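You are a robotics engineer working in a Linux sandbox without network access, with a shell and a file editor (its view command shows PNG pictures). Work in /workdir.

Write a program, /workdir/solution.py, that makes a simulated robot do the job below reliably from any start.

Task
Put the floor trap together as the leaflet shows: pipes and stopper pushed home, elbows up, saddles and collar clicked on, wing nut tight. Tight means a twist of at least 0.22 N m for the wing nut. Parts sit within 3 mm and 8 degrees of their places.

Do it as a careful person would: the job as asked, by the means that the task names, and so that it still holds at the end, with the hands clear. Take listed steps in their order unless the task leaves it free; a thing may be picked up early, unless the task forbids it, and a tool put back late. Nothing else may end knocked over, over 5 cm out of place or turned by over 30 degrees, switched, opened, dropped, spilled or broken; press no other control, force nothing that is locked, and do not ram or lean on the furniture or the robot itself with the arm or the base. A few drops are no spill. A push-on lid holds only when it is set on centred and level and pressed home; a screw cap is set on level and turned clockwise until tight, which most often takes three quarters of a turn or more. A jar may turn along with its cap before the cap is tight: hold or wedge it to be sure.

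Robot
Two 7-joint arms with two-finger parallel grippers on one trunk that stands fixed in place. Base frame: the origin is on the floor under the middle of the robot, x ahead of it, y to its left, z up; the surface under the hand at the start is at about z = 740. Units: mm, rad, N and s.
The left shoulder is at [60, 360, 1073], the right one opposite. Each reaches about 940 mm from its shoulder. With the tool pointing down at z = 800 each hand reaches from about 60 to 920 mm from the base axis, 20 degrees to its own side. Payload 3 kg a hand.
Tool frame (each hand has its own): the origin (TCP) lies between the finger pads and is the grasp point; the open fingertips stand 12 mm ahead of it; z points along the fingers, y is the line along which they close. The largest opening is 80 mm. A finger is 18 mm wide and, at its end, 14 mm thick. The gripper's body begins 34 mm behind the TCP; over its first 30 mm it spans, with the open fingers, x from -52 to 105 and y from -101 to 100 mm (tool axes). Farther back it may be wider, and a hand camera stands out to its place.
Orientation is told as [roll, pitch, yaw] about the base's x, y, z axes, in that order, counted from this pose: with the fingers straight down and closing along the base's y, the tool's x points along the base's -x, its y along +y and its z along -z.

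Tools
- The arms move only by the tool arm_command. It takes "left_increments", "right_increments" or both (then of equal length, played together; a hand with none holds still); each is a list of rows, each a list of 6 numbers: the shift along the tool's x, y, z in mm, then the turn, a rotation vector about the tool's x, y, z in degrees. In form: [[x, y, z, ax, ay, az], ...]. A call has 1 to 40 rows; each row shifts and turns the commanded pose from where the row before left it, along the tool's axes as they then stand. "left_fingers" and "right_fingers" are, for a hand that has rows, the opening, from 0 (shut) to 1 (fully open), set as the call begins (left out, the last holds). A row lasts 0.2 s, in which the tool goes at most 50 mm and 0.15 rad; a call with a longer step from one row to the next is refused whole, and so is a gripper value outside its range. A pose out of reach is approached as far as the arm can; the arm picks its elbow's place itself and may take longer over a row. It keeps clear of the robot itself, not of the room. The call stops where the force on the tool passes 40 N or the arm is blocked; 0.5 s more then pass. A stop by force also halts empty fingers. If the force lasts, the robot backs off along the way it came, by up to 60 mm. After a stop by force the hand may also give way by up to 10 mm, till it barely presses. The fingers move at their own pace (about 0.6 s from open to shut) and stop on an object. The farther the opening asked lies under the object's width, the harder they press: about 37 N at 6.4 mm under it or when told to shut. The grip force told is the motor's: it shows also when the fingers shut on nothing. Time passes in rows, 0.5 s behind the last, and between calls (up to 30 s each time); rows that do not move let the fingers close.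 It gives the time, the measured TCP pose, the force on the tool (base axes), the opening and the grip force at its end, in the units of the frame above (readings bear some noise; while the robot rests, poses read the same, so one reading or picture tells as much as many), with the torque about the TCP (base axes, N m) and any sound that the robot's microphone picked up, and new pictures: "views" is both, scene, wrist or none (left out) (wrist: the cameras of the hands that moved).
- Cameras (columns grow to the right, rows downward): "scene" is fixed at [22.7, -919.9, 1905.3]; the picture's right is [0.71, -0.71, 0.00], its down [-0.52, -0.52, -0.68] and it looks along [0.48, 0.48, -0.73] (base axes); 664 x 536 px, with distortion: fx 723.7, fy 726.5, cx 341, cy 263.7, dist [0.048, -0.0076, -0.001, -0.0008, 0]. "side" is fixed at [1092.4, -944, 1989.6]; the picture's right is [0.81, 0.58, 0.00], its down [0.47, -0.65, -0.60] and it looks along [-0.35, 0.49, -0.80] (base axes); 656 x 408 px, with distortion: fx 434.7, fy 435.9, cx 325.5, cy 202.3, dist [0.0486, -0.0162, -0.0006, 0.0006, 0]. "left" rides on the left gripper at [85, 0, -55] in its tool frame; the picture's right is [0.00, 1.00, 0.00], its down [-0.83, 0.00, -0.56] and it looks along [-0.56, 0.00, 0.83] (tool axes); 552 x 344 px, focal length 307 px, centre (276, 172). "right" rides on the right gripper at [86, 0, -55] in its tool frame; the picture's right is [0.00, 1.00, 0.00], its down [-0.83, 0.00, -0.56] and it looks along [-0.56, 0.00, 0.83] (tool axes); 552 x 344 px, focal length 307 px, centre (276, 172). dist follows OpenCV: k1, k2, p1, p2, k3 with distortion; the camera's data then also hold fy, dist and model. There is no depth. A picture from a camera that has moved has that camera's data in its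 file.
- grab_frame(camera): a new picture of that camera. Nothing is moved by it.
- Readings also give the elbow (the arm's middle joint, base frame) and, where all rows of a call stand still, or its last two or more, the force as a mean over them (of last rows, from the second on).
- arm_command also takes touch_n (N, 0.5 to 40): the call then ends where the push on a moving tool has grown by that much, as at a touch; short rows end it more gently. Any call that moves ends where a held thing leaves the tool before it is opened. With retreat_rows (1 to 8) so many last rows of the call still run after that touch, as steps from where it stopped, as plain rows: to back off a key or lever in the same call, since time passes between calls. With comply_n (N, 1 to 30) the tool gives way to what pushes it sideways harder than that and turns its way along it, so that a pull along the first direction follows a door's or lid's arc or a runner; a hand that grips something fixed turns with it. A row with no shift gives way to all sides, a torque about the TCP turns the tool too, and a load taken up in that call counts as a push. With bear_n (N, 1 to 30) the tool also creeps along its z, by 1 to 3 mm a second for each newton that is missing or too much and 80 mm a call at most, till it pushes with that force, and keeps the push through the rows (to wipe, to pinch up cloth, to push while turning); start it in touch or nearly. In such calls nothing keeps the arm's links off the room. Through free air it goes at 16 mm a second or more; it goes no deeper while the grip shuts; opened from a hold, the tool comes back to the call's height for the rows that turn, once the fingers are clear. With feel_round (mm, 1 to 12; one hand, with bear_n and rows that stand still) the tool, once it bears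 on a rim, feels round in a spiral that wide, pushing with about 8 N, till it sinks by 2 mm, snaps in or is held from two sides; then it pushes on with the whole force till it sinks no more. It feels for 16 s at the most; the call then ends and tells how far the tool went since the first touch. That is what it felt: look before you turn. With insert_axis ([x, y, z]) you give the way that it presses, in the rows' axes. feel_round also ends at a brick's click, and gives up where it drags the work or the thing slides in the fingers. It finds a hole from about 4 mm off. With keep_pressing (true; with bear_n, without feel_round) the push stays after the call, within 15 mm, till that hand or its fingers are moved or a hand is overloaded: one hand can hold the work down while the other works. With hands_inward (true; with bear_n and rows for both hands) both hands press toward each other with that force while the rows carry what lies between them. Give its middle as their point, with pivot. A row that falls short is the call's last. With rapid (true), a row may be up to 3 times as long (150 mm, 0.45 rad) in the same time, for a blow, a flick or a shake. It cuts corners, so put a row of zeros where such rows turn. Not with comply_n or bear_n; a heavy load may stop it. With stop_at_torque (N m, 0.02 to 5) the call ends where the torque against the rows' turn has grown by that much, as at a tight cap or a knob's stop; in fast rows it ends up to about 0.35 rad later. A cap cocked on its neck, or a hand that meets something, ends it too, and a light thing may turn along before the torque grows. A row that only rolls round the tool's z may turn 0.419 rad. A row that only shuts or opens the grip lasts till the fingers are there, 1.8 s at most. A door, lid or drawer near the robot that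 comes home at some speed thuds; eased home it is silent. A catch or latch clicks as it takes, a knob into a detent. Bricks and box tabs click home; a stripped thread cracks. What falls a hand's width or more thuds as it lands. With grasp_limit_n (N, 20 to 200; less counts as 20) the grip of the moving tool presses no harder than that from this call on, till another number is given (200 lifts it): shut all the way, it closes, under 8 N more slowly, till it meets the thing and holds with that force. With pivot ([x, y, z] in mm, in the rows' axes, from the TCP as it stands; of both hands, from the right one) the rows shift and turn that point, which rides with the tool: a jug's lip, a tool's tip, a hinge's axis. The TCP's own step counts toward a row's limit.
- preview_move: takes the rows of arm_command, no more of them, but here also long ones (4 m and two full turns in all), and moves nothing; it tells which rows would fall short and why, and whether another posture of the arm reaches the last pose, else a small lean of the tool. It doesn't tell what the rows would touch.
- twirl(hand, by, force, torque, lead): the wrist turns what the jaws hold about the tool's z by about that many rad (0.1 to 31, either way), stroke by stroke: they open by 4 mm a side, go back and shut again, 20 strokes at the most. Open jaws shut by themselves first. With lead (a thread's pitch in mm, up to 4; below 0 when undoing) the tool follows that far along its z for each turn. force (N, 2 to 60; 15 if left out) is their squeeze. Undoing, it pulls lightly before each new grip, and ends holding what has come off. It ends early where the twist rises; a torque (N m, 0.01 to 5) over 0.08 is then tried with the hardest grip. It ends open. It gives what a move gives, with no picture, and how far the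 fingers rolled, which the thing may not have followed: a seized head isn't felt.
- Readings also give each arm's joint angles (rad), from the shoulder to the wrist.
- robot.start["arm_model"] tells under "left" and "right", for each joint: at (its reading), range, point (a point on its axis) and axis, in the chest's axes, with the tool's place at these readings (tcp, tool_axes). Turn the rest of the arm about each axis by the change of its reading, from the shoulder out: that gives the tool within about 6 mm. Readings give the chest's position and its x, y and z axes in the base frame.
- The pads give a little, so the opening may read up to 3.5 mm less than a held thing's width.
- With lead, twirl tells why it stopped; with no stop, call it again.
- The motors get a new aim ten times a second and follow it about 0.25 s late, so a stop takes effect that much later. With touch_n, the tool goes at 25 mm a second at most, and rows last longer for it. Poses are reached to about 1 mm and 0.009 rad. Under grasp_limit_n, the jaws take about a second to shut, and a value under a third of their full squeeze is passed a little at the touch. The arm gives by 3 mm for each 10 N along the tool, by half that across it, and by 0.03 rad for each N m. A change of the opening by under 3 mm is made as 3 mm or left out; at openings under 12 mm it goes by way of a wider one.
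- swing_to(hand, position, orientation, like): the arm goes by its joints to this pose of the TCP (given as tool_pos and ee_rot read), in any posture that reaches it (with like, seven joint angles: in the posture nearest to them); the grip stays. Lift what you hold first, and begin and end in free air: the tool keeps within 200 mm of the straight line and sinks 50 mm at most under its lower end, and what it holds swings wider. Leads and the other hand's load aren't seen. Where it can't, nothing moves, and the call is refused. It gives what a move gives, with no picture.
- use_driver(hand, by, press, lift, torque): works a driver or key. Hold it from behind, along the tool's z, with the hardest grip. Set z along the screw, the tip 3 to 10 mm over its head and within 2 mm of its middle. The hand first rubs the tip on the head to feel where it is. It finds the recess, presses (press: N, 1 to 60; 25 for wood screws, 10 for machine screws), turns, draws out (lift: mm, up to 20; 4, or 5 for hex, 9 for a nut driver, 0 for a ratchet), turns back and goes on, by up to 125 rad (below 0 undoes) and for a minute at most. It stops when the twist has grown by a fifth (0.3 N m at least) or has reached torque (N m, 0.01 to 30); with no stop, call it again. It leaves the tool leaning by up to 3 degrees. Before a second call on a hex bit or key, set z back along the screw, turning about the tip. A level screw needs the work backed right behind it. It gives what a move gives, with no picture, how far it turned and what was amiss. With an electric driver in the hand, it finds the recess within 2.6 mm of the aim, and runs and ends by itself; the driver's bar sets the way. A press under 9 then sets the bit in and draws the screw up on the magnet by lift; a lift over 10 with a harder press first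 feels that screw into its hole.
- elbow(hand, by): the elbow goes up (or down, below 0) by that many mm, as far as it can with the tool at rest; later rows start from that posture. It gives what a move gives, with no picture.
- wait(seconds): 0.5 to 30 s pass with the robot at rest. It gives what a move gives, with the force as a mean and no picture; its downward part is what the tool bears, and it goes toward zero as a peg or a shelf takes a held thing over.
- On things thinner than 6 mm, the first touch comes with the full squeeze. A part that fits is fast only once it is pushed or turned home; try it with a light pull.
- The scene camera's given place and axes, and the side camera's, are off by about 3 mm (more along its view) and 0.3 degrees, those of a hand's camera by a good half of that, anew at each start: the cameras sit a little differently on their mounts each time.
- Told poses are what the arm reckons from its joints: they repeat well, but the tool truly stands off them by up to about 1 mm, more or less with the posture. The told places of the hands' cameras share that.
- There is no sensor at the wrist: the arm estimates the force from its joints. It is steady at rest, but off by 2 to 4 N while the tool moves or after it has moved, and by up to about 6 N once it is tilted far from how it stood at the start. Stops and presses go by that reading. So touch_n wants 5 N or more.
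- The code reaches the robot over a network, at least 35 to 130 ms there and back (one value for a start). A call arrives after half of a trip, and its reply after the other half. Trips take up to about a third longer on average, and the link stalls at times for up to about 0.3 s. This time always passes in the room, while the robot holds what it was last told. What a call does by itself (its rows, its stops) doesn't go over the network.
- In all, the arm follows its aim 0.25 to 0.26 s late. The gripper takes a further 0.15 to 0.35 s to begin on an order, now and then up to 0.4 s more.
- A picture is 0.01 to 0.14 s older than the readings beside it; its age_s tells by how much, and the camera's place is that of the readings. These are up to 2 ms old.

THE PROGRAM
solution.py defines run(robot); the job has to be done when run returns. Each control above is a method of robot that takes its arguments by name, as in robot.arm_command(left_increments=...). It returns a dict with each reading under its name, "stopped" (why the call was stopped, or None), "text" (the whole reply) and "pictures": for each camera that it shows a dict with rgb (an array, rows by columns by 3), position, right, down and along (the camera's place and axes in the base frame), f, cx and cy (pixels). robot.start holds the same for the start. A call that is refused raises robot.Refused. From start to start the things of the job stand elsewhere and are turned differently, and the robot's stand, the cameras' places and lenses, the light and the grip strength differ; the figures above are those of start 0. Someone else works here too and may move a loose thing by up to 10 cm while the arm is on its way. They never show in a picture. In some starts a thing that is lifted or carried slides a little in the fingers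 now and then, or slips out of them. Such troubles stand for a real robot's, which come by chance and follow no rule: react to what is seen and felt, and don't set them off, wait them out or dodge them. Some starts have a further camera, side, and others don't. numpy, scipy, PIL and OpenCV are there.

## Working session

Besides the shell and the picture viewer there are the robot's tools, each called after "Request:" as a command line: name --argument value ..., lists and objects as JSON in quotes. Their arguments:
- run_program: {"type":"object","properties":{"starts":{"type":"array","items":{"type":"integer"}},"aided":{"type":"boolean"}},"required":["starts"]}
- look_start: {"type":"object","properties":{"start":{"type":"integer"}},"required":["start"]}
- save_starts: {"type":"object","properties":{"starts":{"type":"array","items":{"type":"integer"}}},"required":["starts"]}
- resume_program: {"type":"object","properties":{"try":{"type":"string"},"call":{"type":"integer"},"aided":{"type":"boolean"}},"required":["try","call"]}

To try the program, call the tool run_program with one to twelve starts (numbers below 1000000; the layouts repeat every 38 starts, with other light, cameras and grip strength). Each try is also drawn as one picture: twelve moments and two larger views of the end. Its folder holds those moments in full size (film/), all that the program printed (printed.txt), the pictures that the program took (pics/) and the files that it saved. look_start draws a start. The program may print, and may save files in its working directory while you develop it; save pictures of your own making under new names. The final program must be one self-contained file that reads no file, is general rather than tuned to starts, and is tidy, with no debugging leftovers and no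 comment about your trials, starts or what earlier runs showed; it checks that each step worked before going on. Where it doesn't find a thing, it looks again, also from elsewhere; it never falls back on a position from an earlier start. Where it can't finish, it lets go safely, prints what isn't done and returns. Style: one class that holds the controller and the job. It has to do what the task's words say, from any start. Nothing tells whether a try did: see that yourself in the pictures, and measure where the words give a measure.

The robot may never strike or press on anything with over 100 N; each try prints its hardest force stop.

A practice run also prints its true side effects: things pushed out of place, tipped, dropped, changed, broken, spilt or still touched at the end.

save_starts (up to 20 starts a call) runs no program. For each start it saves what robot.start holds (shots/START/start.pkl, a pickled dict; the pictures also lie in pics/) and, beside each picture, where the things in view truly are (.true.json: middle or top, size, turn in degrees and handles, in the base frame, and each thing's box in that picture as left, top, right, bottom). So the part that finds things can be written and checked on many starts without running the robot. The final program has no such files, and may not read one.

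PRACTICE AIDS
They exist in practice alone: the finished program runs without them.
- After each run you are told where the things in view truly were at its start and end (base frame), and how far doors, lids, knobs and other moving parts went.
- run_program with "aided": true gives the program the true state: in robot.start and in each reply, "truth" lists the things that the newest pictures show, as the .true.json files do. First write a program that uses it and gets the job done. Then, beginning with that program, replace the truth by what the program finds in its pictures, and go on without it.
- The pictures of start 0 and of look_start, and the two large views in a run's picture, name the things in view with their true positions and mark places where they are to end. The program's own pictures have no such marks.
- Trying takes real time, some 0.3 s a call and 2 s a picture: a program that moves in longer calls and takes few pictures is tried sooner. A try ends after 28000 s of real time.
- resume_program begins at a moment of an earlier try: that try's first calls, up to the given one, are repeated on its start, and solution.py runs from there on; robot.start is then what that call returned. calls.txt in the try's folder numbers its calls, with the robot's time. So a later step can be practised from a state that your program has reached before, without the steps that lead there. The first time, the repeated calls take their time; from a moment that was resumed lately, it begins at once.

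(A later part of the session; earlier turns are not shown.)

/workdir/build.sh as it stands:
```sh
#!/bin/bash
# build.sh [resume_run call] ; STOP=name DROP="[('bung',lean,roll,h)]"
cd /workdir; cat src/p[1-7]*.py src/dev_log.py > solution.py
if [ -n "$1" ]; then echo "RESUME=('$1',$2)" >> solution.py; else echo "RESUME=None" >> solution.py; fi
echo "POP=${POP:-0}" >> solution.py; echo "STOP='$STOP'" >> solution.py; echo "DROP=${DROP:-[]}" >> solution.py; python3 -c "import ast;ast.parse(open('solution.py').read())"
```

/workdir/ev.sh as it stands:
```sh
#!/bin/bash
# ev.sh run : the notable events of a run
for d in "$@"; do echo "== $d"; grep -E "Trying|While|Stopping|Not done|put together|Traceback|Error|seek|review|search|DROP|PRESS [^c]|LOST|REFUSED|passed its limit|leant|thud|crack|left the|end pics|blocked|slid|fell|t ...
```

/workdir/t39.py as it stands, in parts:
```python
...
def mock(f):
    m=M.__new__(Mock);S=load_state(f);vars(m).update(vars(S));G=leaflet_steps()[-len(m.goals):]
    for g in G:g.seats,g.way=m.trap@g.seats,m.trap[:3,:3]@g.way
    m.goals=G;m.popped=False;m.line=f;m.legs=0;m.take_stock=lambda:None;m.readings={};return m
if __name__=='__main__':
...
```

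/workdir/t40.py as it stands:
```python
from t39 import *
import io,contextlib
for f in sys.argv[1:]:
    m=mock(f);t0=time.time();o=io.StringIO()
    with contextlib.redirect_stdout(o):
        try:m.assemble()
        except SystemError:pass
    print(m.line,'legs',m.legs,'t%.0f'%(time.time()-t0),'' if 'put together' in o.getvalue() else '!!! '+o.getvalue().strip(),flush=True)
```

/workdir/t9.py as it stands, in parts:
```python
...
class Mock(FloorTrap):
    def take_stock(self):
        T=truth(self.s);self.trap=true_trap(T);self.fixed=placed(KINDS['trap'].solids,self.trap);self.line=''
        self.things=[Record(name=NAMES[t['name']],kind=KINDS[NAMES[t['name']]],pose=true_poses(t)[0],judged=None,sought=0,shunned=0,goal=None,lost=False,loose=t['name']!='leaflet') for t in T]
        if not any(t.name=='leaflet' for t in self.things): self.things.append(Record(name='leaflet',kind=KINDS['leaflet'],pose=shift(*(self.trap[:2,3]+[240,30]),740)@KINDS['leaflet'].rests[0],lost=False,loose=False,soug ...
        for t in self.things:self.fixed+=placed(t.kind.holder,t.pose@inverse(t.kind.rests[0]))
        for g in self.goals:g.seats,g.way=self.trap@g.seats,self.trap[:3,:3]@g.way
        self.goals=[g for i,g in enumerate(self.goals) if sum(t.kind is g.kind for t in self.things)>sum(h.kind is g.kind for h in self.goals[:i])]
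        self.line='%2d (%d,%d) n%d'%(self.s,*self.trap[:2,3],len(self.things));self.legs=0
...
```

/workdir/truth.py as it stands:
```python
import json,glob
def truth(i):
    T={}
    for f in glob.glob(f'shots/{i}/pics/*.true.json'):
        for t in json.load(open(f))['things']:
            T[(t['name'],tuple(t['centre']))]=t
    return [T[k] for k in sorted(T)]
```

```bash
cd /workdir && export OMP_NUM_THREADS=1 && sed -i 's/judged=None,sought=0,shunned=0,goal=None/judged=None,sought=0,shunned=0,stops=0,goal=None/' t9.py && sed -i 's/m.goals=G;m.popped=False;/m.goals=G;m.popped=False;[setattr(t,"stops",getattr(t,"stops",0)) for t in m.things];/' t39.py && (timeout 550 python3 t40.py 035_start21/state_402.pkl 035_start21/state_98.pkl > tmp/m0.txt 2>&1; timeout 500 python3 t9.py $(seq 0 2 37) > tmp/m1.txt 2>&1) & 
cd /workdir; export OMP_NUM_THREADS=1; sleep 2; timeout 560 python3 t9.py $(seq 1 2 37) > tmp/m2.txt 2>&1; wait; cut -c1-400 tmp/m0.txt; cat tmp/m1.txt tmp/m2.txt | sort -n | awk '{print $1,$2,$(NF-2),$(NF-1),$NF, ($0 ~ /!!!/ ? "FAIL" : "")}' | tr '\n' ';'
```

```text
035_start21/state_402.pkl out:l8(12>31) sto:l3(19>19) bra:l6(3>3) bra:r1(3>0) bra:l3(3>0) bra:l1(3>0) sad:r17(3>3) sad:r14(26>64) sad:r1(10>10) sad:r16(3>3) sad:l14(26>64) sad:l1(10>10) sad:r17(5>5) sad:r14(26>64) sad:r1(10>10) bun:l7(19>19) bun:r1(0>0) bun:l1(0>0) bun:l1(0>0) col:r3(19>19) lid:r1(0>0) nut:r7(0>0) nut:r0(0>0) legs 23 t25 
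035_start21/state_98.pkl baf:r1(2>0) out:l8(1>2) out:l4(12>31) sto:l3(19>19) bra:l6(3>3) bra:r1(3>0) bra:l3(3>0) bra:l1(3>0) sad:r17(3>3) sad:r14(26>64) sad:r1(10>10) sad:r16(3>3) sad:l14(26>64) sad:l1(10>10) sad:r17(5>5) sad:r14(26>64) sad:r1(10>10) bun:l7(19>19) bun:r1(0>0) bun:l1(0>0) bun:l1(0>0) col:r3(19>19) lid:r1(0>0) nut:r7(0>0) nut:r0(0>0) legs 25 t25 
0 (695,-80) legs 23 t21 ;Not done: collar, lid, nut ;1 (644,70) legs 20 t23 ;2 (644,-80) legs 23 t28 ;3 (644,-80) legs 22 t20 ;4 (644,-80) legs 22 t19 ;5 (694,20) legs 21 t15 ;6 (695,20) legs 22 t16 ;7 (694,-80) legs 25 t49 ;8 (644,-80) legs 18 t18 ;9 (644,20) legs 20 t15 ;10 (694,-30) legs 22 t18 ;11 (645,-80) legs 20 t16 ;12 (695,70) legs 21 t15 ;13 (644,-80) legs 21 t18 ;14 (644,-80) legs 22 t22 ;15 (644,-30) legs 19 t15 ;16 (694,70) legs 20 t15 ;17 (644,-30) legs 22 t19 ;18 (644,-80) legs 20 t17 ;19 (644,-30) legs 21 t20 ;20 (694,70) legs 20 t18 ;21 (694,20) legs 25 t22 ;22 (694,20) legs 22 t16 ;23 (644,-80) legs 20 t17 ;24 (644,-80) legs 21 t23 ;25 (645,20) legs 20 t16 ;26 (644,20) legs 21 t18 ;27 (644,20) legs 22 t20 ;28 (694,-130) legs 23 t18 ;29 (645,-80) legs 22 t29 ;30 (695,-30) to its place. FAIL;31 (644,-80) legs 21 t18 ;32 (644,-80) legs 23 t23 ;33 (644,-80) legs 22 t19 ;34 (644,-30) legs 22 t21 ;35 (644,70) legs 21 t18 ;36 (644,-30) legs 21 t22 ;37 (694,20) legs 20 t17 ;
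```

```bash
cd /workdir && ./build.sh && rm -rf tmp/src_038 && cp -r src tmp/src_038 && tail -4 solution.py
```

```text
RESUME=None
POP=0
STOP=''
DROP=[]
```

Request:
run_program --starts '[27,28,31,32,33,35,21]'

```text
start 27: the program ran to its end; ended at 1611 s after 919 calls; force stops 0; side effects: none; picture: runs/038_start27/film.png
truly, at the start (base frame, mm): test bung middle [470.0, 271.0, 756.0], turned -131.0 degrees; test bung middle [566.0, 298.0, 756.0], turned -51.0 degrees; test bung middle [878.0, 304.0, 756.0], turned 169.0 degrees; siphon baffle middle [731.0, -255.0, 787.0], turned -90.0 degrees; sealing lid middle [494.0, -486.0, 752.0], turned -22.0 degrees; inlet branch middle [503.0, 419.0, 777.0], turned -160.0 degrees; pipe saddle middle [466.0, -145.0, 769.0], turned -8.0 degrees; inlet branch middle [606.0, 428.0, 777.0], turned -180.0 degrees; pipe saddle middle [633.0, -352.0, 748.0], turned 41.0 degrees; inlet branch middle [681.0, 369.0, 777.0], turned -169.0 degrees; pipe saddle middle [526.0, -262.0, 748.0], turned -161.0 degrees; blanking stopper middle [756.0, 295.0, 763.0], turned 180.0 degrees; outlet pipe middle [768.0, 395.0, 772.0], turned -180.0 degrees; riser collar middle [885.0, -336.0, 759.0], turned -150.0 degrees; wing nut middle [637.0, -218.0, 750.0], turned -125.0 degrees
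truly, at the end (base frame, mm): test bung middle [519.0, -72.0, 832.0], turned -90.0 degrees; test bung middle [694.0, -129.0, 831.0], turned -91.0 degrees; test bung middle [694.0, 168.0, 832.0], turned -88.0 degrees; siphon baffle middle [669.0, 20.0, 830.0], turned 90.0 degrees; sealing lid middle [645.0, 19.0, 892.0], turned -173.0 degrees; inlet branch middle [548.0, -50.0, 791.0], turned -54.0 degrees; pipe saddle middle [562.0, -41.0, 784.0], turned -144.0 degrees; inlet branch middle [682.0, 133.0, 791.0], turned 162.0 degrees; pipe saddle middle [677.0, 118.0, 784.0], turned 72.0 degrees; inlet branch middle [682.0, -94.0, 791.0], turned 18.0 degrees; pipe saddle middle [677.0, -78.0, 784.0], turned -72.0 degrees; blanking stopper middle [580.0, 67.0, 777.0], turned -126.0 degrees; outlet pipe middle [754.0, 20.0, 814.0], turned 90.0 degrees; riser collar middle [645.0, 20.0, 868.0], turned -132.0 degrees; wing nut middle [645.0, 20.0, 915.0], turned 138.0 degrees

start 28: the program ran to its end; ended at 1585 s after 892 calls; force stops 0; side effects: none; picture: runs/038_start28/film.png
truly, at the start (base frame, mm): test bung middle [577.0, 134.0, 756.0], turned -10.0 degrees; test bung middle [852.0, 41.0, 756.0], turned 96.0 degrees; test bung middle [685.0, 112.0, 756.0], turned 162.0 degrees; siphon baffle middle [781.0, -405.0, 787.0], turned -90.0 degrees; sealing lid middle [642.0, -607.0, 752.0], turned 20.0 degrees; inlet branch middle [557.0, 268.0, 777.0], turned -171.0 degrees; pipe saddle middle [591.0, -410.0, 748.0], turned -5.0 degrees; inlet branch middle [661.0, 220.0, 777.0], turned -180.0 degrees; pipe saddle middle [698.0, -464.0, 748.0], turned -57.0 degrees; inlet branch middle [734.0, 262.0, 777.0], turned 175.0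 degrees; pipe saddle middle [879.0, -186.0, 748.0], turned 83.0 degrees; blanking stopper middle [872.0, 115.0, 763.0], turned -154.0 degrees; outlet pipe middle [818.0, 244.0, 772.0], turned -180.0 degrees; riser collar middle [853.0, -595.0, 759.0], turned -25.0 degrees; wing nut middle [670.0, -375.0, 750.0], turned 131.0 degrees
truly, at the end (base frame, mm): test bung middle [569.0, -222.0, 832.0], turned 89.0 degrees; test bung middle [743.0, -279.0, 831.0], turned 90.0 degrees; test bung middle [744.0, 18.0, 831.0], turned -90.0 degrees; siphon baffle middle [719.0, -130.0, 830.0], turned 90.0 degrees; sealing lid middle [695.0, -130.0, 892.0], turned 123.0 degrees; inlet branch middle [598.0, -200.0, 791.0], turned -54.0 degrees; pipe saddle middle [727.0, -228.0, 784.0], turned -72.0 degrees; inlet branch middle [732.0, -244.0, 791.0], turned 18.0 degrees; pipe saddle middle [727.0, -32.0, 784.0], turned 72.0 degrees; inlet branch middle [732.0, -17.0, 791.0], turned 162.0 degrees; pipe saddle middle [612.0, -191.0, 784.0], turned -144.0 degrees; blanking stopper middle [630.0, -83.0, 777.0], turned -126.0 degrees; outlet pipe middle [804.0, -130.0, 814.0], turned 90.0 degrees; riser collar middle [695.0, -130.0, 868.0], turned -68.0 degrees; wing nut middle [695.0, -130.0, 915.0], turned 43.0 degrees

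start 31: the program ran to its end; ended at 1639 s after 916 calls; force stops 1, the hardest at 43 N; side effects: none; picture: runs/038_start31/film.png
truly, at the start (base frame, mm): test bung middle [806.0, 2.0, 756.0], turned 154.0 degrees; test bung middle [578.0, 210.0, 756.0], turned -22.0 degrees; test bung middle [822.0, -173.0, 756.0], turned 13.0 degrees; siphon baffle middle [731.0, -355.0, 787.0], turned -90.0 degrees; sealing lid middle [563.0, -509.0, 752.0], turned -99.0 degrees; inlet branch middle [487.0, 312.0, 777.0], turned 179.0 degrees; pipe saddle middle [530.0, -290.0, 769.0], turned 103.0 degrees; inlet branch middle [566.0, 325.0, 777.0], turned -178.0 degrees; pipe saddle middle [685.0, -377.0, 769.0], turned 178.0 degrees; inlet branch middle [691.0, 221.0, 777.0], turned -173.0 degrees; pipe saddle middle [833.0, -270.0, 748.0], turned -70.0 degrees; blanking stopper middle [840.0, 136.0, 763.0], turned -141.0 degrees; outlet pipe middle [768.0, 295.0, 772.0], turned -180.0 degrees; riser collar middle [738.0, -551.0, 759.0], turned -143.0 degrees; wing nut middle [597.0, -349.0, 750.0], turned 163.0 degrees
truly, at the end (base frame, mm): test bung middle [694.0, 68.0, 832.0], turned -91.0 degrees; test bung middle [518.0, -172.0, 831.0], turned -90.0 degrees; test bung middle [694.0, -228.0, 832.0], turned -89.0 degrees; siphon baffle middle [669.0, -80.0, 830.0], turned 90.0 degrees; sealing lid middle [644.0, -80.0, 892.0], turned -72.0 degrees; inlet branch middle [548.0, -150.0, 791.0], turned -54.0 degrees; pipe saddle middle [677.0, 18.0, 784.0], turned -108.0 degrees; inlet branch middle [682.0, 33.0, 791.0], turned 162.0 degrees; pipe saddle middle [562.0, -141.0, 784.0], turned 36.0 degrees; inlet branch middle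 [682.0, -194.0, 791.0], turned 18.0 degrees; pipe saddle middle [677.0, -178.0, 784.0], turned -72.0 degrees; blanking stopper middle [580.0, -33.0, 777.0], turned -126.0 degrees; outlet pipe middle [754.0, -80.0, 814.0], turned 90.0 degrees; riser collar middle [645.0, -80.0, 868.0], turned 54.0 degrees; wing nut middle [645.0, -80.0, 915.0], turned 54.0 degrees

start 32: the program ran to its end; ended at 1577 s after 822 calls; force stops 0; side effects: none; picture: runs/038_start32/film.png
truly, at the start (base frame, mm): test bung middle [510.0, 169.0, 756.0], turned 32.0 degrees; test bung middle [911.0, 241.0, 756.0], turned 32.0 degrees; test bung middle [827.0, 11.0, 756.0], turned 41.0 degrees; siphon baffle middle [731.0, -355.0, 787.0], turned -90.0 degrees; sealing lid middle [641.0, -575.0, 752.0], turned 108.0 degrees; inlet branch middle [500.0, 290.0, 777.0], turned -177.0 degrees; pipe saddle middle [547.0, -414.0, 748.0], turned 174.0 degrees; inlet branch middle [599.0, 312.0, 777.0], turned -175.0 degrees; pipe saddle middle [451.0, -319.0, 748.0], turned -148.0 degrees; inlet branch middle [679.0, 255.0, 777.0], turned 168.0 degrees; pipe saddle middle [824.0, -197.0, 748.0], turned 176.0 degrees; blanking stopper middle [844.0, 116.0, 763.0], turned 178.0 degrees; outlet pipe middle [768.0, 295.0, 772.0], turned -180.0 degrees; riser collar middle [801.0, -518.0, 759.0], turned 176.0 degrees; wing nut middle [518.0, -604.0, 750.0], turned 20.0 degrees
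truly, at the end (base frame, mm): test bung middle [694.0, 68.0, 831.0], turned -89.0 degrees; test bung middle [519.0, -172.0, 831.0], turned 90.0 degrees; test bung middle [693.0, -229.0, 831.0], turned 90.0 degrees; siphon baffle middle [669.0, -80.0, 830.0], turned 90.0 degrees; sealing lid middle [644.0, -80.0, 893.0], turned 165.0 degrees; inlet branch middle [548.0, -150.0, 791.0], turned -54.0 degrees; pipe saddle middle [562.0, -141.0, 784.0], turned -144.0 degrees; inlet branch middle [682.0, 33.0, 791.0], turned 162.0 degrees; pipe saddle middle [677.0, 18.0, 784.0], turned -108.0 degrees; inlet branch middle [682.0, -194.0, 791.0], turned 18.0 degrees; pipe saddle middle [677.0, -178.0, 784.0], turned -72.0 degrees; blanking stopper middle [580.0, -33.0, 777.0], turned -126.0 degrees; outlet pipe middle [754.0, -80.0, 814.0], turned 90.0 degrees; riser collar middle [645.0, -80.0, 868.0], turned -146.0 degrees; wing nut middle [645.0, -80.0, 915.0], turned 118.0 degrees

start 33: the program ran to its end; ended at 2246 s after 1135 calls; force stops 0; side effects: none; picture: runs/038_start33/film.png
truly, at the start (base frame, mm): test bung middle [549.0, 192.0, 756.0], turned 90.0 degrees; test bung middle [791.0, 27.0, 756.0], turned -55.0 degrees; test bung middle [804.0, -179.0, 756.0], turned -136.0 degrees; siphon baffle middle [731.0, -355.0, 787.0], turned -90.0 degrees; sealing lid middle [596.0, -549.0, 752.0], turned 175.0 degrees; inlet branch middle [495.0, 328.0, 777.0], turned -172.0 degrees; pipe saddle middle [530.0, -363.0, 748.0], turned 175.0 degrees; inlet branch middle [589.0, 306.0, 777.0], turned 172.0 degrees; pipe saddle middle [597.0, -457.0, 748.0], turned -97.0 degrees; inlet branch middle [685.0, 282.0, 777.0],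 turned -176.0 degrees; pipe saddle middle [634.0, -355.0, 748.0], turned -146.0 degrees; blanking stopper middle [802.0, 127.0, 763.0], turned 176.0 degrees; outlet pipe middle [768.0, 295.0, 772.0], turned -180.0 degrees; riser collar middle [895.0, -484.0, 759.0], turned 15.0 degrees; wing nut middle [467.0, -301.0, 750.0], turned 42.0 degrees
truly, at the end (base frame, mm): test bung middle [518.0, -172.0, 831.0], turned -89.0 degrees; test bung middle [694.0, 68.0, 831.0], turned -90.0 degrees; test bung middle [694.0, -229.0, 831.0], turned -88.0 degrees; siphon baffle middle [669.0, -81.0, 830.0], turned 90.0 degrees; sealing lid middle [645.0, -80.0, 892.0], turned 24.0 degrees; inlet branch middle [548.0, -150.0, 791.0], turned -54.0 degrees; pipe saddle middle [677.0, 18.0, 784.0], turned 72.0 degrees; inlet branch middle [682.0, 33.0, 791.0], turned 162.0 degrees; pipe saddle middle [562.0, -141.0, 784.0], turned 36.0 degrees; inlet branch middle [682.0, -194.0, 791.0], turned 18.0 degrees; pipe saddle middle [677.0, -178.0, 784.0], turned -72.0 degrees; blanking stopper middle [580.0, -33.0, 777.0], turned -126.0 degrees; outlet pipe middle [754.0, -80.0, 814.0], turned 90.0 degrees; riser collar middle [645.0, -80.0, 868.0], turned -25.0 degrees; wing nut middle [645.0, -80.0, 915.0], turned 76.0 degrees

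start 35: the program ran to its end; ended at 1398 s after 787 calls; force stops 0; side effects: none; picture: runs/038_start35/film.png
truly, at the start (base frame, mm): test bung middle [821.0, 164.0, 756.0], turned 23.0 degrees; test bung middle [511.0, 336.0, 756.0], turned -92.0 degrees; test bung middle [850.0, 472.0, 756.0], turned 19.0 degrees; siphon baffle middle [731.0, -205.0, 787.0], turned -90.0 degrees; sealing lid middle [527.0, -431.0, 752.0], turned 119.0 degrees; inlet branch middle [507.0, 488.0, 777.0], turned -172.0 degrees; pipe saddle middle [791.0, -71.0, 748.0], turned -107.0 degrees; inlet branch middle [599.0, 480.0, 777.0], turned -170.0 degrees; pipe saddle middle [814.0, -233.0, 748.0], turned -34.0 degrees; inlet branch middle [689.0, 397.0, 777.0], turned 176.0 degrees; pipe saddle middle [607.0, -142.0, 769.0], turned -107.0 degrees; blanking stopper middle [827.0, 312.0, 763.0], turned 145.0 degrees; outlet pipe middle [768.0, 445.0, 772.0], turned -180.0 degrees; riser collar middle [743.0, -380.0, 759.0], turned 25.0 degrees; wing nut middle [524.0, -296.0, 750.0], turned -167.0 degrees
truly, at the end (base frame, mm): test bung middle [693.0, -79.0, 831.0], turned 91.0 degrees; test bung middle [694.0, 218.0, 831.0], turned -90.0 degrees; test bung middle [519.0, -22.0, 831.0], turned 91.0 degrees; siphon baffle middle [669.0, 70.0, 830.0], turned 90.0 degrees; sealing lid middle [646.0, 70.0, 892.0], turned -34.0 degrees; inlet branch middle [548.0, 0.0, 791.0], turned -54.0 degrees; pipe saddle middle [677.0, -28.0, 784.0], turned -72.0 degrees; inlet branch middle [682.0, 183.0, 791.0], turned 162.0 degrees; pipe saddle middle [562.0, 9.0, 784.0], turned -144.0 degrees; inlet branch middle [682.0, -44.0, 791.0], turned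 18.0 degrees; pipe saddle middle [677.0, 168.0, 784.0], turned -108.0 degrees; blanking stopper middle [580.0, 117.0, 777.0], turned -126.0 degrees; outlet pipe middle [754.0, 70.0, 814.0], turned 90.0 degrees; riser collar middle [645.0, 70.0, 868.0], turned -117.0 degrees; wing nut middle [645.0, 70.0, 915.0], turned -72.0 degrees

start 21: the program ran to its end; ended at 2422 s after 1209 calls; force stops 0; side effects: none; picture: runs/038_start21/film.png
truly, at the start (base frame, mm): test bung middle [557.0, 278.0, 756.0], turned -70.0 degrees; test bung middle [660.0, 279.0, 756.0], turned -178.0 degrees; test bung middle [855.0, 134.0, 756.0], turned 79.0 degrees; siphon baffle middle [781.0, -255.0, 787.0], turned -90.0 degrees; sealing lid middle [645.0, -504.0, 752.0], turned -2.0 degrees; inlet branch middle [554.0, 427.0, 777.0], turned 169.0 degrees; pipe saddle middle [878.0, -336.0, 748.0], turned -103.0 degrees; inlet branch middle [642.0, 429.0, 777.0], turned -173.0 degrees; pipe saddle middle [861.0, -220.0, 748.0], turned 92.0 degrees; inlet branch middle [729.0, 393.0, 777.0], turned -178.0 degrees; pipe saddle middle [672.0, -277.0, 748.0], turned 82.0 degrees; blanking stopper middle [770.0, 278.0, 763.0], turned 151.0 degrees; outlet pipe middle [818.0, 394.0, 772.0], turned -180.0 degrees; riser collar middle [866.0, -483.0, 759.0], turned 95.0 degrees; wing nut middle [549.0, -202.0, 750.0], turned 6.0 degrees
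truly, at the end (base frame, mm): test bung middle [568.0, -72.0, 831.0], turned -90.0 degrees; test bung middle [744.0, 168.0, 832.0], turned 89.0 degrees; test bung middle [744.0, -129.0, 831.0], turned 88.0 degrees; siphon baffle middle [719.0, 20.0, 830.0], turned 90.0 degrees; sealing lid middle [695.0, 20.0, 892.0], turned 42.0 degrees; inlet branch middle [598.0, -50.0, 791.0], turned -54.0 degrees; pipe saddle middle [612.0, -41.0, 784.0], turned 36.0 degrees; inlet branch middle [732.0, 133.0, 791.0], turned 162.0 degrees; pipe saddle middle [727.0, -78.0, 784.0], turned -72.0 degrees; inlet branch middle [732.0, -94.0, 791.0], turned 18.0 degrees; pipe saddle middle [727.0, 118.0, 784.0], turned 72.0 degrees; blanking stopper middle [630.0, 67.0, 777.0], turned -126.0 degrees; outlet pipe middle [804.0, 20.0, 814.0], turned 90.0 degrees; riser collar middle [695.0, 20.0, 868.0], turned 134.0 degrees; wing nut middle [695.0, 20.0, 915.0], turned 162.0 degrees
```

```bash
cd /workdir && N=30 ./ev.sh $(ls runs | grep '^038')
```

```text
== 038_start21
 #397 arm_command r [569.5 181.1 802.8] w0.0 row 3 (right): the held thing left the tool 
Trying again: the saddle slipped out of the fingers.
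#442 t841 review lost: ['saddle']
#455 t865 search saddle 4 0.69[589 151 759][-1. 0. -0.]
#455 t865 seek saddle [589. 151. 759.] tilt 1
 #554 arm_command r [ 588.4 -365.9 861.4] w0.0 row 3 (right): the held thing left the tool 
Trying again: the saddle slipped out of the fingers.
#596 t1156 review lost: ['saddle']
#614 t1189 search saddle 4 0.61[ 583 -379 769][-0. 0. 1.]
#653 t1286 search saddle 11 0.58[ 583 -379 768][ 0. -0. 1.]
#671 t1341 search saddle 4 0.59[ 583 -379 768][-0. 0. 1.]
#712 t1444 search saddle 12 0.67[ 583 -379 768][-0. -0. 1.]
#730 t1499 search saddle 4 0.61[ 583 -379 768][ 0. -0. 1.]
#730 t1499 seek saddle [ 583. -379. 768.] tilt 1
 #945 arm_command r [ 645.5 -502.4 790.7] w15.6 row 2 (right): the held thing left the tool 
Trying again: the lid slipped out of the fingers.
#987 t1977 review lost: ['lid']
#1005 t2009 search lid 4 1.09[ 645 -503 753][0. 0. 1.]
#1005 t2009 seek lid [ 645. -503. 753.] tilt 0
 #1065 arm_command r [ 618.4 -361.7 819.8] w0.0 row 7 (right): the held thing left the tool 
Trying again: the nut slipped out of the fingers.
#1108 t2206 review lost: ['nut']
#1126 t2239 search nut 4 0.75[ 608 -372 749][-0. -0. 1.]
#1126 t2239 seek nut [ 608. -372. 749.] tilt 1
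The floor trap is put together.
#1209 t2422 end pics 221 cpu 269
== 038_start27
#267 t530 PRESS branch r cost 1.6 lean 45
The floor trap is put together.
#919 t1611 end pics 115 cpu 107
== 038_start28
#350 t660 PRESS branch l cost 2.0 lean 45
#621 t1125 PRESS bung l cost 0.0 lean 0
Trying again: the lid is not where it was.
#744 t1317 search lid 4 1.12[ 563 -592 753][ 0. -0. 1.]
#744 t1317 seek lid [ 563. -592. 753.] tilt 0
The floor trap is put together.
#892 t1585 end pics 122 cpu 112
== 038_start31
#98 t200 search branch 24 0.84[487 312 776][0.1 0. 1. ] 0.79[691 221 776][0.1 0. 1. ] 0.28[766 293 776][0.1 0. 1. ]
#98 t200 search branch 24 0.28[766 293 776][0.1 0. 1. ]
Trying again: the stopper is not where it was.
#198 t423 search stopper 4 0.97[864 233 762][ 0. -1. 0.]
#198 t423 seek stopper [864. 233. 762.] tilt 0
 #316 arm_command l [694.9 66.6 815.3] w47.2 row 1 (left): F passed its limit at 43 N 
#336 t668 PRESS branch l cost 1.2 lean 60
Trying again: the branch is not fast.
#383 t735 search branch 4 0.86[683 34 791][0. 0. 1.]
#383 t735 seek branch [683. 34. 791.] tilt 3
The floor trap is put together.
#916 t1638 end pics 125 cpu 142
== 038_start32
      2 #97 t207 search nut 24 0.50[ 519 -604 750][0. 0. 1.]
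The floor trap is put together.
#822 t1577 end pics 111 cpu 110
== 038_start33
 #158 arm_command r [ 647.2 -183.3 915.5] w37.4 row 8 (right): the held thing left the tool heard: thud
Trying again: the outlet slipped out of the fingers.
#202 t438 review lost: ['outlet', 'saddle']
#220 t471 search outlet 4 0.96[ 501 -353 767][ 0. -0.3 0.9]
#220 t471 seek outlet [ 501. -353. 767.] tilt 0
#236 t509 search saddle 4 0.89[ 519 -404 747][-1. 0. -0.]
#236 t509 seek saddle [ 519. -404. 747.] tilt 0
 #246 arm_command r [ 714.4 -204.1 861.5] w38.9 row 21 (right): the held thing left the tool 
Trying again: the outlet slipped out of the fingers.
#288 t632 review lost: ['outlet', 'saddle']
#307 t667 search outlet 4 1.00[ 598 -299 773][-0.1 -0. -1. ]
#307 t667 seek outlet [ 598. -299. 773.] tilt 8
#323 t708 search saddle 4 0.88[ 618 -374 747][ 1. 0. -0.]
#323 t708 seek saddle [ 618. -374. 747.] tilt 1
 #380 arm_command l [578.7 77.4 826.6] w35.3 row 4 (left): the held thing left the tool 
Trying again: the stopper slipped out of the fingers.
#426 t918 review lost: ['stopper']
#440 t943 search stopper 4 0.90[621 70 774][ 1. 0. -0.]
#440 t943 seek stopper [621. 70. 774.] tilt 89
#478 t1031 search stopper 4 1.01[ 502 -213 775][ 0. -0.7 0.7]
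#478 t1031 seek stopper [ 502. -213. 775.] tilt 0
Trying again: the saddle is not where it was.
#789 t1583 search saddle 4 0.89[ 559 -340 748][ 1. 0. -0.]
#789 t1583 seek saddle [ 559. -340. 748.] tilt 1
The floor trap is put together.
#1135 t2246 end pics 192 cpu 244
== 038_start35
#233 t459 PRESS branch r cost 1.6 lean 45
The floor trap is put together.
#787 t1398 end pics 106 cpu 98
```

```bash
cd /workdir && cat src/p1_geometry.py src/p3_models.py
```

```text
from contextlib import suppress
from itertools import product
from types import SimpleNamespace as Record

import cv2
import numpy as np
from scipy.spatial.transform import Rotation

# ---------------------------------------------------------------- poses (4 x 4, mm and degrees)

X, Y, Z = np.eye(3)


def shift(x=0.0, y=0.0, z=0.0):
    pose = np.eye(4)
    pose[:3, 3] = x, y, z
    return pose


def turn(axis, degrees):
    pose = np.eye(4)
    pose[:3, :3] = cv2.Rodrigues(np.radians(degrees) * np.asarray(axis, float))[0]
    return pose


def turns(axis, step):
    return np.array([turn(axis, degrees) for degrees in range(0, 360, step)])


def nudge(six):
    """The pose of a shift followed by a rotation vector."""
    return shift(*six[:3]) @ turn(six[3:], 1.0)


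def inverse(pose):
    back = np.eye(4)
    back[:3, :3] = pose[:3, :3].T
    back[:3, 3] = -pose[:3, :3].T @ pose[:3, 3]
    return back


def difference(a, b):
    """The shift and rotation vector, in the axes of a, that lead from a to b."""
    step = inverse(a) @ b
    return np.r_[step[:3, 3], Rotation.from_matrix(step[:3, :3]).as_rotvec(degrees=True)]


def least_turned(poses, other):
    """The one of these poses that is turned least against another."""
    return poses[np.sum(poses[:, :3, :3] * other[:3, :3], (1, 2)).argmax()]


def apply(pose, points):
    return points @ pose[:3, :3].T + pose[:3, 3]


def norm(v):
    return np.sqrt(np.sum(np.square(v), axis=-1))


def unit(v):
    return v / np.maximum(norm(v), 1e-9)[..., None]


def angle(a, b):
    return np.degrees(np.arccos(np.clip(unit(a) @ unit(b), -1, 1)))


def heading(v):
    return np.degrees(np.arctan2(v[1], v[0]))


def lattice(*axes):
    return np.stack(np.meshgrid(*axes, indexing="ij"), -1).reshape(-1, len(axes))


# ---------------------------------------------------------------- solids, extruded along their own z

def tube(inner, outer, low, high, at=np.eye(4)):
    return Record(at=at, back=inverse(at), low=low, high=high, inner=inner, outer=outer, corners=None)


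def prism(corners, low, high, at=np.eye(4)):
    """A convex prism; the corners run counter-clockwise."""
    corners = np.array(corners, float)
    sides = unit(np.roll(corners, -1, 0) - corners)
    normals = np.c_[sides[:, 1], -sides[:, 0]]
    return Record(at=at, back=inverse(at), low=low, high=high, corners=corners,
                  normals=normals, offsets=np.sum(normals * corners, 1))


def box(x0, x1, y0, y1, low, high, at=np.eye(4)):
    return prism([(x0, y0), (x1, y0), (x1, y1), (x0, y1)], low, high, at)


def placed(solids, pose):
    return [Record(**{**vars(s), "at": pose @ s.at, "back": s.back @ inverse(pose)}) for s in solids]


def distance(solids, points):
    """The distance of each point from the nearest solid, negative inside; never too large."""
    nearest = np.full(len(points), np.inf)
    for s in solids:
        p = apply(s.back, points)
        along = np.maximum(s.low - p[:, 2], p[:, 2] - s.high)
        if s.corners is None:
            radius = np.hypot(p[:, 0], p[:, 1])
            across = np.maximum(radius - s.outer, s.inner - radius) if s.inner else radius - s.outer
        else:
            across = (p[:, :2] @ s.normals.T - s.offsets).max(1)
        outside = np.hypot(np.maximum(along, 0), np.maximum(across, 0))
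        nearest = np.minimum(nearest, outside + np.minimum(np.maximum(along, across), 0))
    return nearest


def inset(slab, pose, points):
    """How far within the rim of a level prism at this pose the points lie, seen from above."""
    return (slab.offsets - apply(inverse(pose), points)[..., :2] @ slab.normals.T).min(-1)


def first_hit(solids, eye, rays, shrink=0.0):
    """How many ray lengths from the eye each ray first meets a solid."""
    nearest = np.full(len(rays), np.inf)
    for s in solids:
        o, d = apply(s.back, eye), rays @ s.at[:3, :3] + 1e-9
        ends = (s.low + shrink - o[2]) / d[:, 2], (s.high - shrink - o[2]) / d[:, 2]
        enter, leave = np.maximum(np.minimum(*ends), 0), np.maximum(*ends)
        if s.corners is None:
            a, b, c = d[:, 0] ** 2 + d[:, 1] ** 2, d[:, :2] @ o[:2], o[:2] @ o[:2]
            half = np.sqrt(np.maximum(b * b - a * (c - (s.outer - shrink) ** 2), 0))
            enter, leave = np.maximum(enter, (-b - half) / a), np.minimum(leave, (-b + half) / a)
            if s.inner:
                half = np.sqrt(np.maximum(b * b - a * (c - (s.inner + shrink) ** 2), 0))
                enter = np.where(np.abs(enter * a + b) < half, (-b + half) / a, enter)
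        else:
            rate = d[:, :2] @ s.normals.T + 1e-12
            cross = (s.offsets - shrink - s.normals @ o[:2]) / rate
            enter = np.maximum(enter, np.where(rate < 0, cross, 0).max(1))
            leave = np.minimum(leave, np.where(rate > 0, cross, np.inf).min(1))
        nearest = np.where(enter < leave, np.minimum(nearest, enter), nearest)
    return nearest


def outline(solids, eye, spacing):
    """Points and tangents along the edges and the limbs that the solids show to an eye."""
    points, tangents = [], []
    for s in solids:
        lines, own, ways = [], [], []
        if s.corners is None:
            for radius in filter(None, (s.inner, s.outer)):
                a = np.linspace(0, 2 * np.pi, max(8, int(2 * np.pi * radius / spacing)), endpoint=False)
                for z in (s.low, s.high):
                    own.append(np.c_[radius * np.cos(a), radius * np.sin(a), 0 * a + z])
                    ways.append(np.c_[-np.sin(a), np.cos(a), 0 * a])
            o = apply(s.back, eye)
            a = np.arctan2(o[1], o[0]) + np.array([1, -1]) * np.arccos(min(1, s.outer / (norm(o[:2]) + 1e-9)))
            posts = s.outer * np.c_[np.cos(a), np.sin(a)]
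        else:
            posts = s.corners
            lines = [((*a, z), (*b, z)) for a, b in zip(posts, np.roll(posts, -1, 0)) for z in (s.low, s.high)]
        for a, b in np.array(lines + [((*p, s.low), (*p, s.high)) for p in posts]):
            count = int(norm(b - a) / spacing + 0.3)
            own.append(a + np.outer((np.arange(count) + 0.5) / max(count, 1), b - a))
            ways.append(np.tile(unit(b - a), (count, 1)))
        points.append(apply(s.at, np.vstack(own)))
        tangents.append(np.vstack(ways) @ s.at[:3, :3].T)
    return np.vstack(points), np.vstack(tangents)


# ---------------------------------------------------------------- the things of the job

TABLE, BOARD = 740.0, 12.0  # the table's height, and the thickness of the trap's board
LYING = turn(Y, 90)  # puts a solid's z along x
ACROSS = np.array([[0, 0, 1, 0], [1, 0, 0, 0], [0, 1, 0, 0], [0, 0, 0, 1.0]])  # a profile in y and z
BENCH = box(-198, 470, -598, 598, -60, -BOARD)  # the bench top, in the frame of the trap that is screwed onto it
INLETS, BLANK = (-72, 72, -144), 144  # where the sockets point


def trap_solids():
    """The origin lies on the board, under the rod; the outlet's socket points along x."""
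    solids = [box(-164.5, 104.5, -194.4, 194.4, -BOARD, 0), tube(51.6, 55, 0, 105), tube(0, 4, 0, 169.8),
              tube(27.3, 29, 50, 85, shift(z=62) @ LYING)]
    solids += [tube(22.3, 24, 50, 81, turn(Z, a) @ shift(z=25) @ LYING) for a in (*INLETS, BLANK)]
    for foot in (turn(Z, a) @ shift(103, y) for a in INLETS for y in (31, -31)):
        solids += [tube(0, 8, 0, 3, foot), tube(0, 3.2, 3, 21, foot)]
    return solids


def saddle_solids():
    a = np.radians(np.linspace(0, 180, 9))
    arch = [prism([(r * np.cos(k), 22 + r * np.sin(k)) for r, k in ((21.2, u), (26.5, u), (26.5, v), (21.2, v))],
                  -7, 7, ACROSS) for u, v in zip(a, a[1:])]
    return arch + [box(-6.8, 6.8, -13.8, 13.8, 45, 57.6)] + [tube(5, 7.8, 0, 24, shift(y=y)) for y in (31, -31)]


def octagon(radius):
    a = np.radians(22.5 + 45 * np.arange(8))
    return radius / np.cos(np.pi / 8) * np.c_[np.cos(a), np.sin(a)]


def finger_solids(width):
    """Both fingers, in the tool's frame."""
    near = width / 2
    tip = [(near, -8), (near + 14, -8), (near + 13, 12), (near, 12)]
    root = [(near + 4, -34), (near + 25, -34), (near + 24, -22), (near + 14, -8), (near + 2, -8)]
    return [prism(profile, -half, half, turn(Z, a) @ ACROSS) for a in (0, 180) for profile, half in ((tip, 9), (root, 10.5))]


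def rest(height, pitch=0.0, roll=0.0):
    return shift(z=height) @ turn(Y, pitch) @ turn(X, roll)


def pinch(frame, width, cost=0.0, gap=6.0):
    """A place where the pads can take a part: at the frame's origin, closing along its y."""
    return Record(frame=frame, width=width, cost=cost, opening=min(80.0, width + 2 * gap))


def kind(solids, colour, rests, pinches=(), count=1, yaws=range(0, 360, 15), twins=turns(Z, 360), holder=(), slides=False):
    """A kind of thing. It rests on a surface in one of these ways, of which the first is in its holder, if it has one;
    these yaws make it look different there, and the twins are the turns that leave it alike."""
    return Record(solids=solids, colour=colour, rests=np.array(rests), lies=np.array(rests[bool(holder):]), pinches=pinches, count=count, yaws=np.array(yaws),
                  twins=twins, holder=list(holder), slides=slides, points=outline(solids, 1000 * Z, 6)[0], grips=None,
                  postures={})


WING = [(7, 3.2), (17.2, 5.5), (21.7, 17.9), (14.2, 21.1), (7, 11.4)]
KINDS = {
    "trap": kind(trap_solids(), "brown", [rest(BOARD)], yaws=range(0, 360, 10)),
    "leaflet": kind([box(0, 3, -210, 210, 0, 297)], "pale", [rest(1, 26.8)], yaws=range(-60, 61, 5),
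                    holder=[box(-8, 8, -228, 228, 0, 303, rest(1, 26.8))]),
    "lid": kind(
        [tube(4.4, 50, 0, 7), tube(4.4, 58, 7, 11), tube(4.4, 16, 11, 25)], "pale", [rest(0)],
        [pinch(turn(Z, a) @ shift(z=z), 32, (z - 21) / 5, 9) for a in range(0, 180, 30) for z in (21, 23.5)],
        yaws=[0], twins=turns(Z, 10)),
    "branch": kind(
        [tube(16.8, 20, -97.5, -31.5, LYING), tube(0, 23.5, -31.5, 0, LYING), tube(21.7, 23.5, -10, 52),
         tube(0, 15, -19, -10), box(-17, 17, -17, 17, -25, -19.3)], "pale", [rest(25, -3.3)],
        [pinch(shift(z=z) @ turn(Z, a), 47, (z - 19) / 12 + abs(a) / 30) for z in (19, 31, 43) for a in (0, 30, -30, 90)]
        + [pinch(shift(-52), 40, 1.0)], count=3, yaws=range(0, 360, 10)),
    "outlet": kind(
        [tube(21.8, 25, -50, 26, LYING), tube(25.1, 28.5, 26, 50, LYING)], "pale", [rest(31.3, -1.7), rest(27.3, -2.6)],
        [pinch(shift(x) @ turn(X, roll), width, cost, gap)
         for x, width, cost in ((-34, 50, 1), (-18, 50, 0.4), (-2, 50, 0), (12, 50, 0.2), (38, 57, 0.6))
         for roll, gap in ((0, 6), (0, 15), (15, 11), (-15, 11))],
        twins=turns(X, 5), holder=[box(-48, 32, -33, 33, 0, 14)]),
    "stopper": kind(
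        [tube(0, 20, -21.5, -3.4, LYING), prism(octagon(22.7), -3.4, 21.5, LYING)], "pale", [rest(22.7)],
        [pinch(shift(x, 0, z), 45.4, (x - 10) / 15 + z / 10) for x in (10, 13.5, 17) for z in (0, 6)]
        + [pinch(shift(z=z) @ turn(Z, 90), 43, 1.0) for z in (3, 15)] + [pinch(shift(4), 45.4, 3)], twins=turns(X, 45)),
    "collar": kind(
        [tube(55.4, 58.8, 0, 8), tube(51.6, 58.8, 8, 38)], "grey", [rest(0)],
        [pinch(turn(Z, a) @ shift(0, 54, z), 9.6, (z - 31) / 10) for a in range(0, 360, 20) for z in (31, 35)],
        yaws=[0], twins=turns(Z, 10)),
    "baffle": kind(
        [box(-2, 2, -42, 42, 0, 69.5), box(-2, 2, -16, 16, 69.5, 86)], "blue", [rest(4.2, 2.1), rest(2, 90)],
        [pinch(shift(z=80.5), 32), pinch(shift(z=82.5), 32, 0.5)] + [pinch(shift(x, 0, 81), 32, 4) for x in (8.6, -8.6)]
        + [pinch(shift(x, y, 34.7) @ turn(X, 90), 69.5, 4) for x in (7.6, -7.6) for y in (31, -31)],
        twins=turns(Z, 180), holder=[box(-18, 18, -50, 50, 0, 21)]),
    "bung": kind(
        [tube(0, 17, 0, 3), tube(0, 19.8, 2.6, 14), tube(0, 23.5, 14, 17), box(-14.7, 14.7, -5.8, 5.8, 17, 32.6)], "red", [rest(0)],
        [pinch(shift(z=z) @ turn(Z, a), width, (z - 27) / 10 + a / 200) for z in (27, 30.5) for a, width in ((0, 12), (90, 30))]
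        + [pinch(shift(z=15.5) @ turn(Z, a), 47, 1.5) for a in range(0, 180, 15)],
        count=3, yaws=range(0, 180, 15), twins=turns(Z, 180), slides=True),
    "saddle": kind(
        saddle_solids(), "black", [rest(8.3, 91), rest(0)],
        [pinch(shift(x, 0, z), 28, abs(x) / 10 + (z - 53) / 10) for x in (0, 5, -5) for z in (53, 56)]
        + [pinch(shift(-5, y, 8), 15.6, 1) for y in (31, -31)] + [pinch(shift(-5, 0, 49.5) @ turn(X, 90), 17, 1)]
        + [pinch(shift(-5, 0, 22) @ turn(X, a) @ shift(y=23), 7.5, 1.5) for a in (32, 148)],
        count=3, twins=turns(Z, 180), slides=True),
    "nut": kind(
        [tube(4.15, 9, 0, 12)] + [prism(WING, -2, 2, turn(Z, a) @ turn(X, 90)) for a in (0, 180)], "brass", [rest(0)],
        [pinch(shift(z=z), 18, (z - 11) / 3 + (8 - gap) / 4, gap) for z in (11, 13.5) for gap in (8, 4)]
        + [pinch(shift(0, y, z) @ turn(Z, 90), 43, 3 + abs(y)) for y, z in ((0, 17), (4.8, 14), (-4.8, 14))]
        + [pinch(turn(Z, a + flip) @ shift(0.6, 0, 17), 43, 6) for a in (70, 80, 100, 110) for flip in (0, 180)],
        yaws=range(0, 180, 15), twins=turns(Z, 180), slides=True),
}


def middle_of(kind, pose):
    return apply(pose, (kind.points.min(0) + kind.points.max(0)) / 2)


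def off_rest(kind, poses):
    """By how many degrees a part in each of these poses is tilted against its nearest way of resting."""
    return np.degrees(np.arccos(np.clip(poses[..., 2, :3] @ kind.rests[:, 2, :3].T, -1, 1))).min(-1)


def lie(kind, up):
    """The pose in which a part stands over the origin with this direction of its own upwards."""
    pose = turn(unit(np.cross(up, Z) + 1e-6 * X), angle(up, Z))
    return shift(*-middle_of(kind, pose)[:2], -apply(pose, kind.points)[:, 2].min()) @ pose


def tumbles(kind):
    """Poses that stand for all the ways in which a fallen part may lie."""
    ups = list(kind.rests[:, 2, :3])
    for up in unit(np.array(sorted(lattice(*[range(-3, 4)] * 3), key=norm)[1:])):
        if angle(np.vstack(np.array(ups) @ kind.twins[:, :3, :3]), up).min() > 18:
            ups.append(up)
    return [lie(kind, up) for up in ups]


def goal(name, seats, way, depth, force, anvil, spread=0, snaps=False, lean=50, span=80, drop=0):
    """Where a part goes: the poses that count as its place, each with a cost, and the last stretch of its way there.
    It takes a push of up to this force; fingertips, this far spread, can press on it at the anvil. The grip that brings
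    it may lean and span so much. By the drop it sinks further once it is let go or, having no anvil, screwed down."""
    return Record(kind=KINDS[name], name=name, seats=np.array([seat for seat, _ in seats]), costs=[cost for _, cost in seats],
                  way=way, depth=depth, force=force, anvil=anvil, spread=spread, snaps=snaps, lean=lean, span=span, drop=drop,
                  threaded=anvil is None, refits=0)


def upright(name, place, step, depth, force, anvil, **more):
    return goal(name, [(place @ yaw, 0) for yaw in turns(Z, step)], -Z, depth, force, anvil, **more)


def socket(name, bearing, radius, height, depth, back, rolls=(0,), **more):
    place = turn(Z, bearing) @ shift(radius, 0, height)
    seats = [(place @ turn(X, roll), abs(roll) / 60) for roll in rolls]
    return goal(name, seats, -place[:3, 0], depth, 34, back * X, snaps=True, **more)


def leaflet_steps():
    """The goals in the leaflet's order, in the trap's frame."""
    return [
        upright("baffle", shift(24, 0, 56), 180, 49, 0, 86 * Z, lean=70, drop=21),
        socket("outlet", 0, 109, 62, 26, 50, range(-40, 41, 10), spread=42),
        socket("stopper", BLANK, 80.5, 25, 22, 21.5, (0, 15, -15)),
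        *(socket("branch", a, 156.5, 25.6, 22, 23.5, lean=12) for a in INLETS),
        *(upright("saddle", turn(Z, a) @ shift(103, 0, 3), 180, 20, 34, 57.6 * Z, snaps=True) for a in INLETS),
        *(upright("bung", turn(Z, a) @ shift(156.5, 0, 63) @ turn(Z, 90 - a), 180, 14, 24, 32.6 * Z) for a in INLETS),
        upright("collar", shift(z=97), 20, 8, 6, (13, 0, 38), spread=80, snaps=True),
        upright("lid", shift(z=128), 30, 42, 12, 25 * Z, spread=16),
        upright("nut", shift(z=161), 30, 9, 6, None, lean=1, span=20, drop=8),
    ]
```

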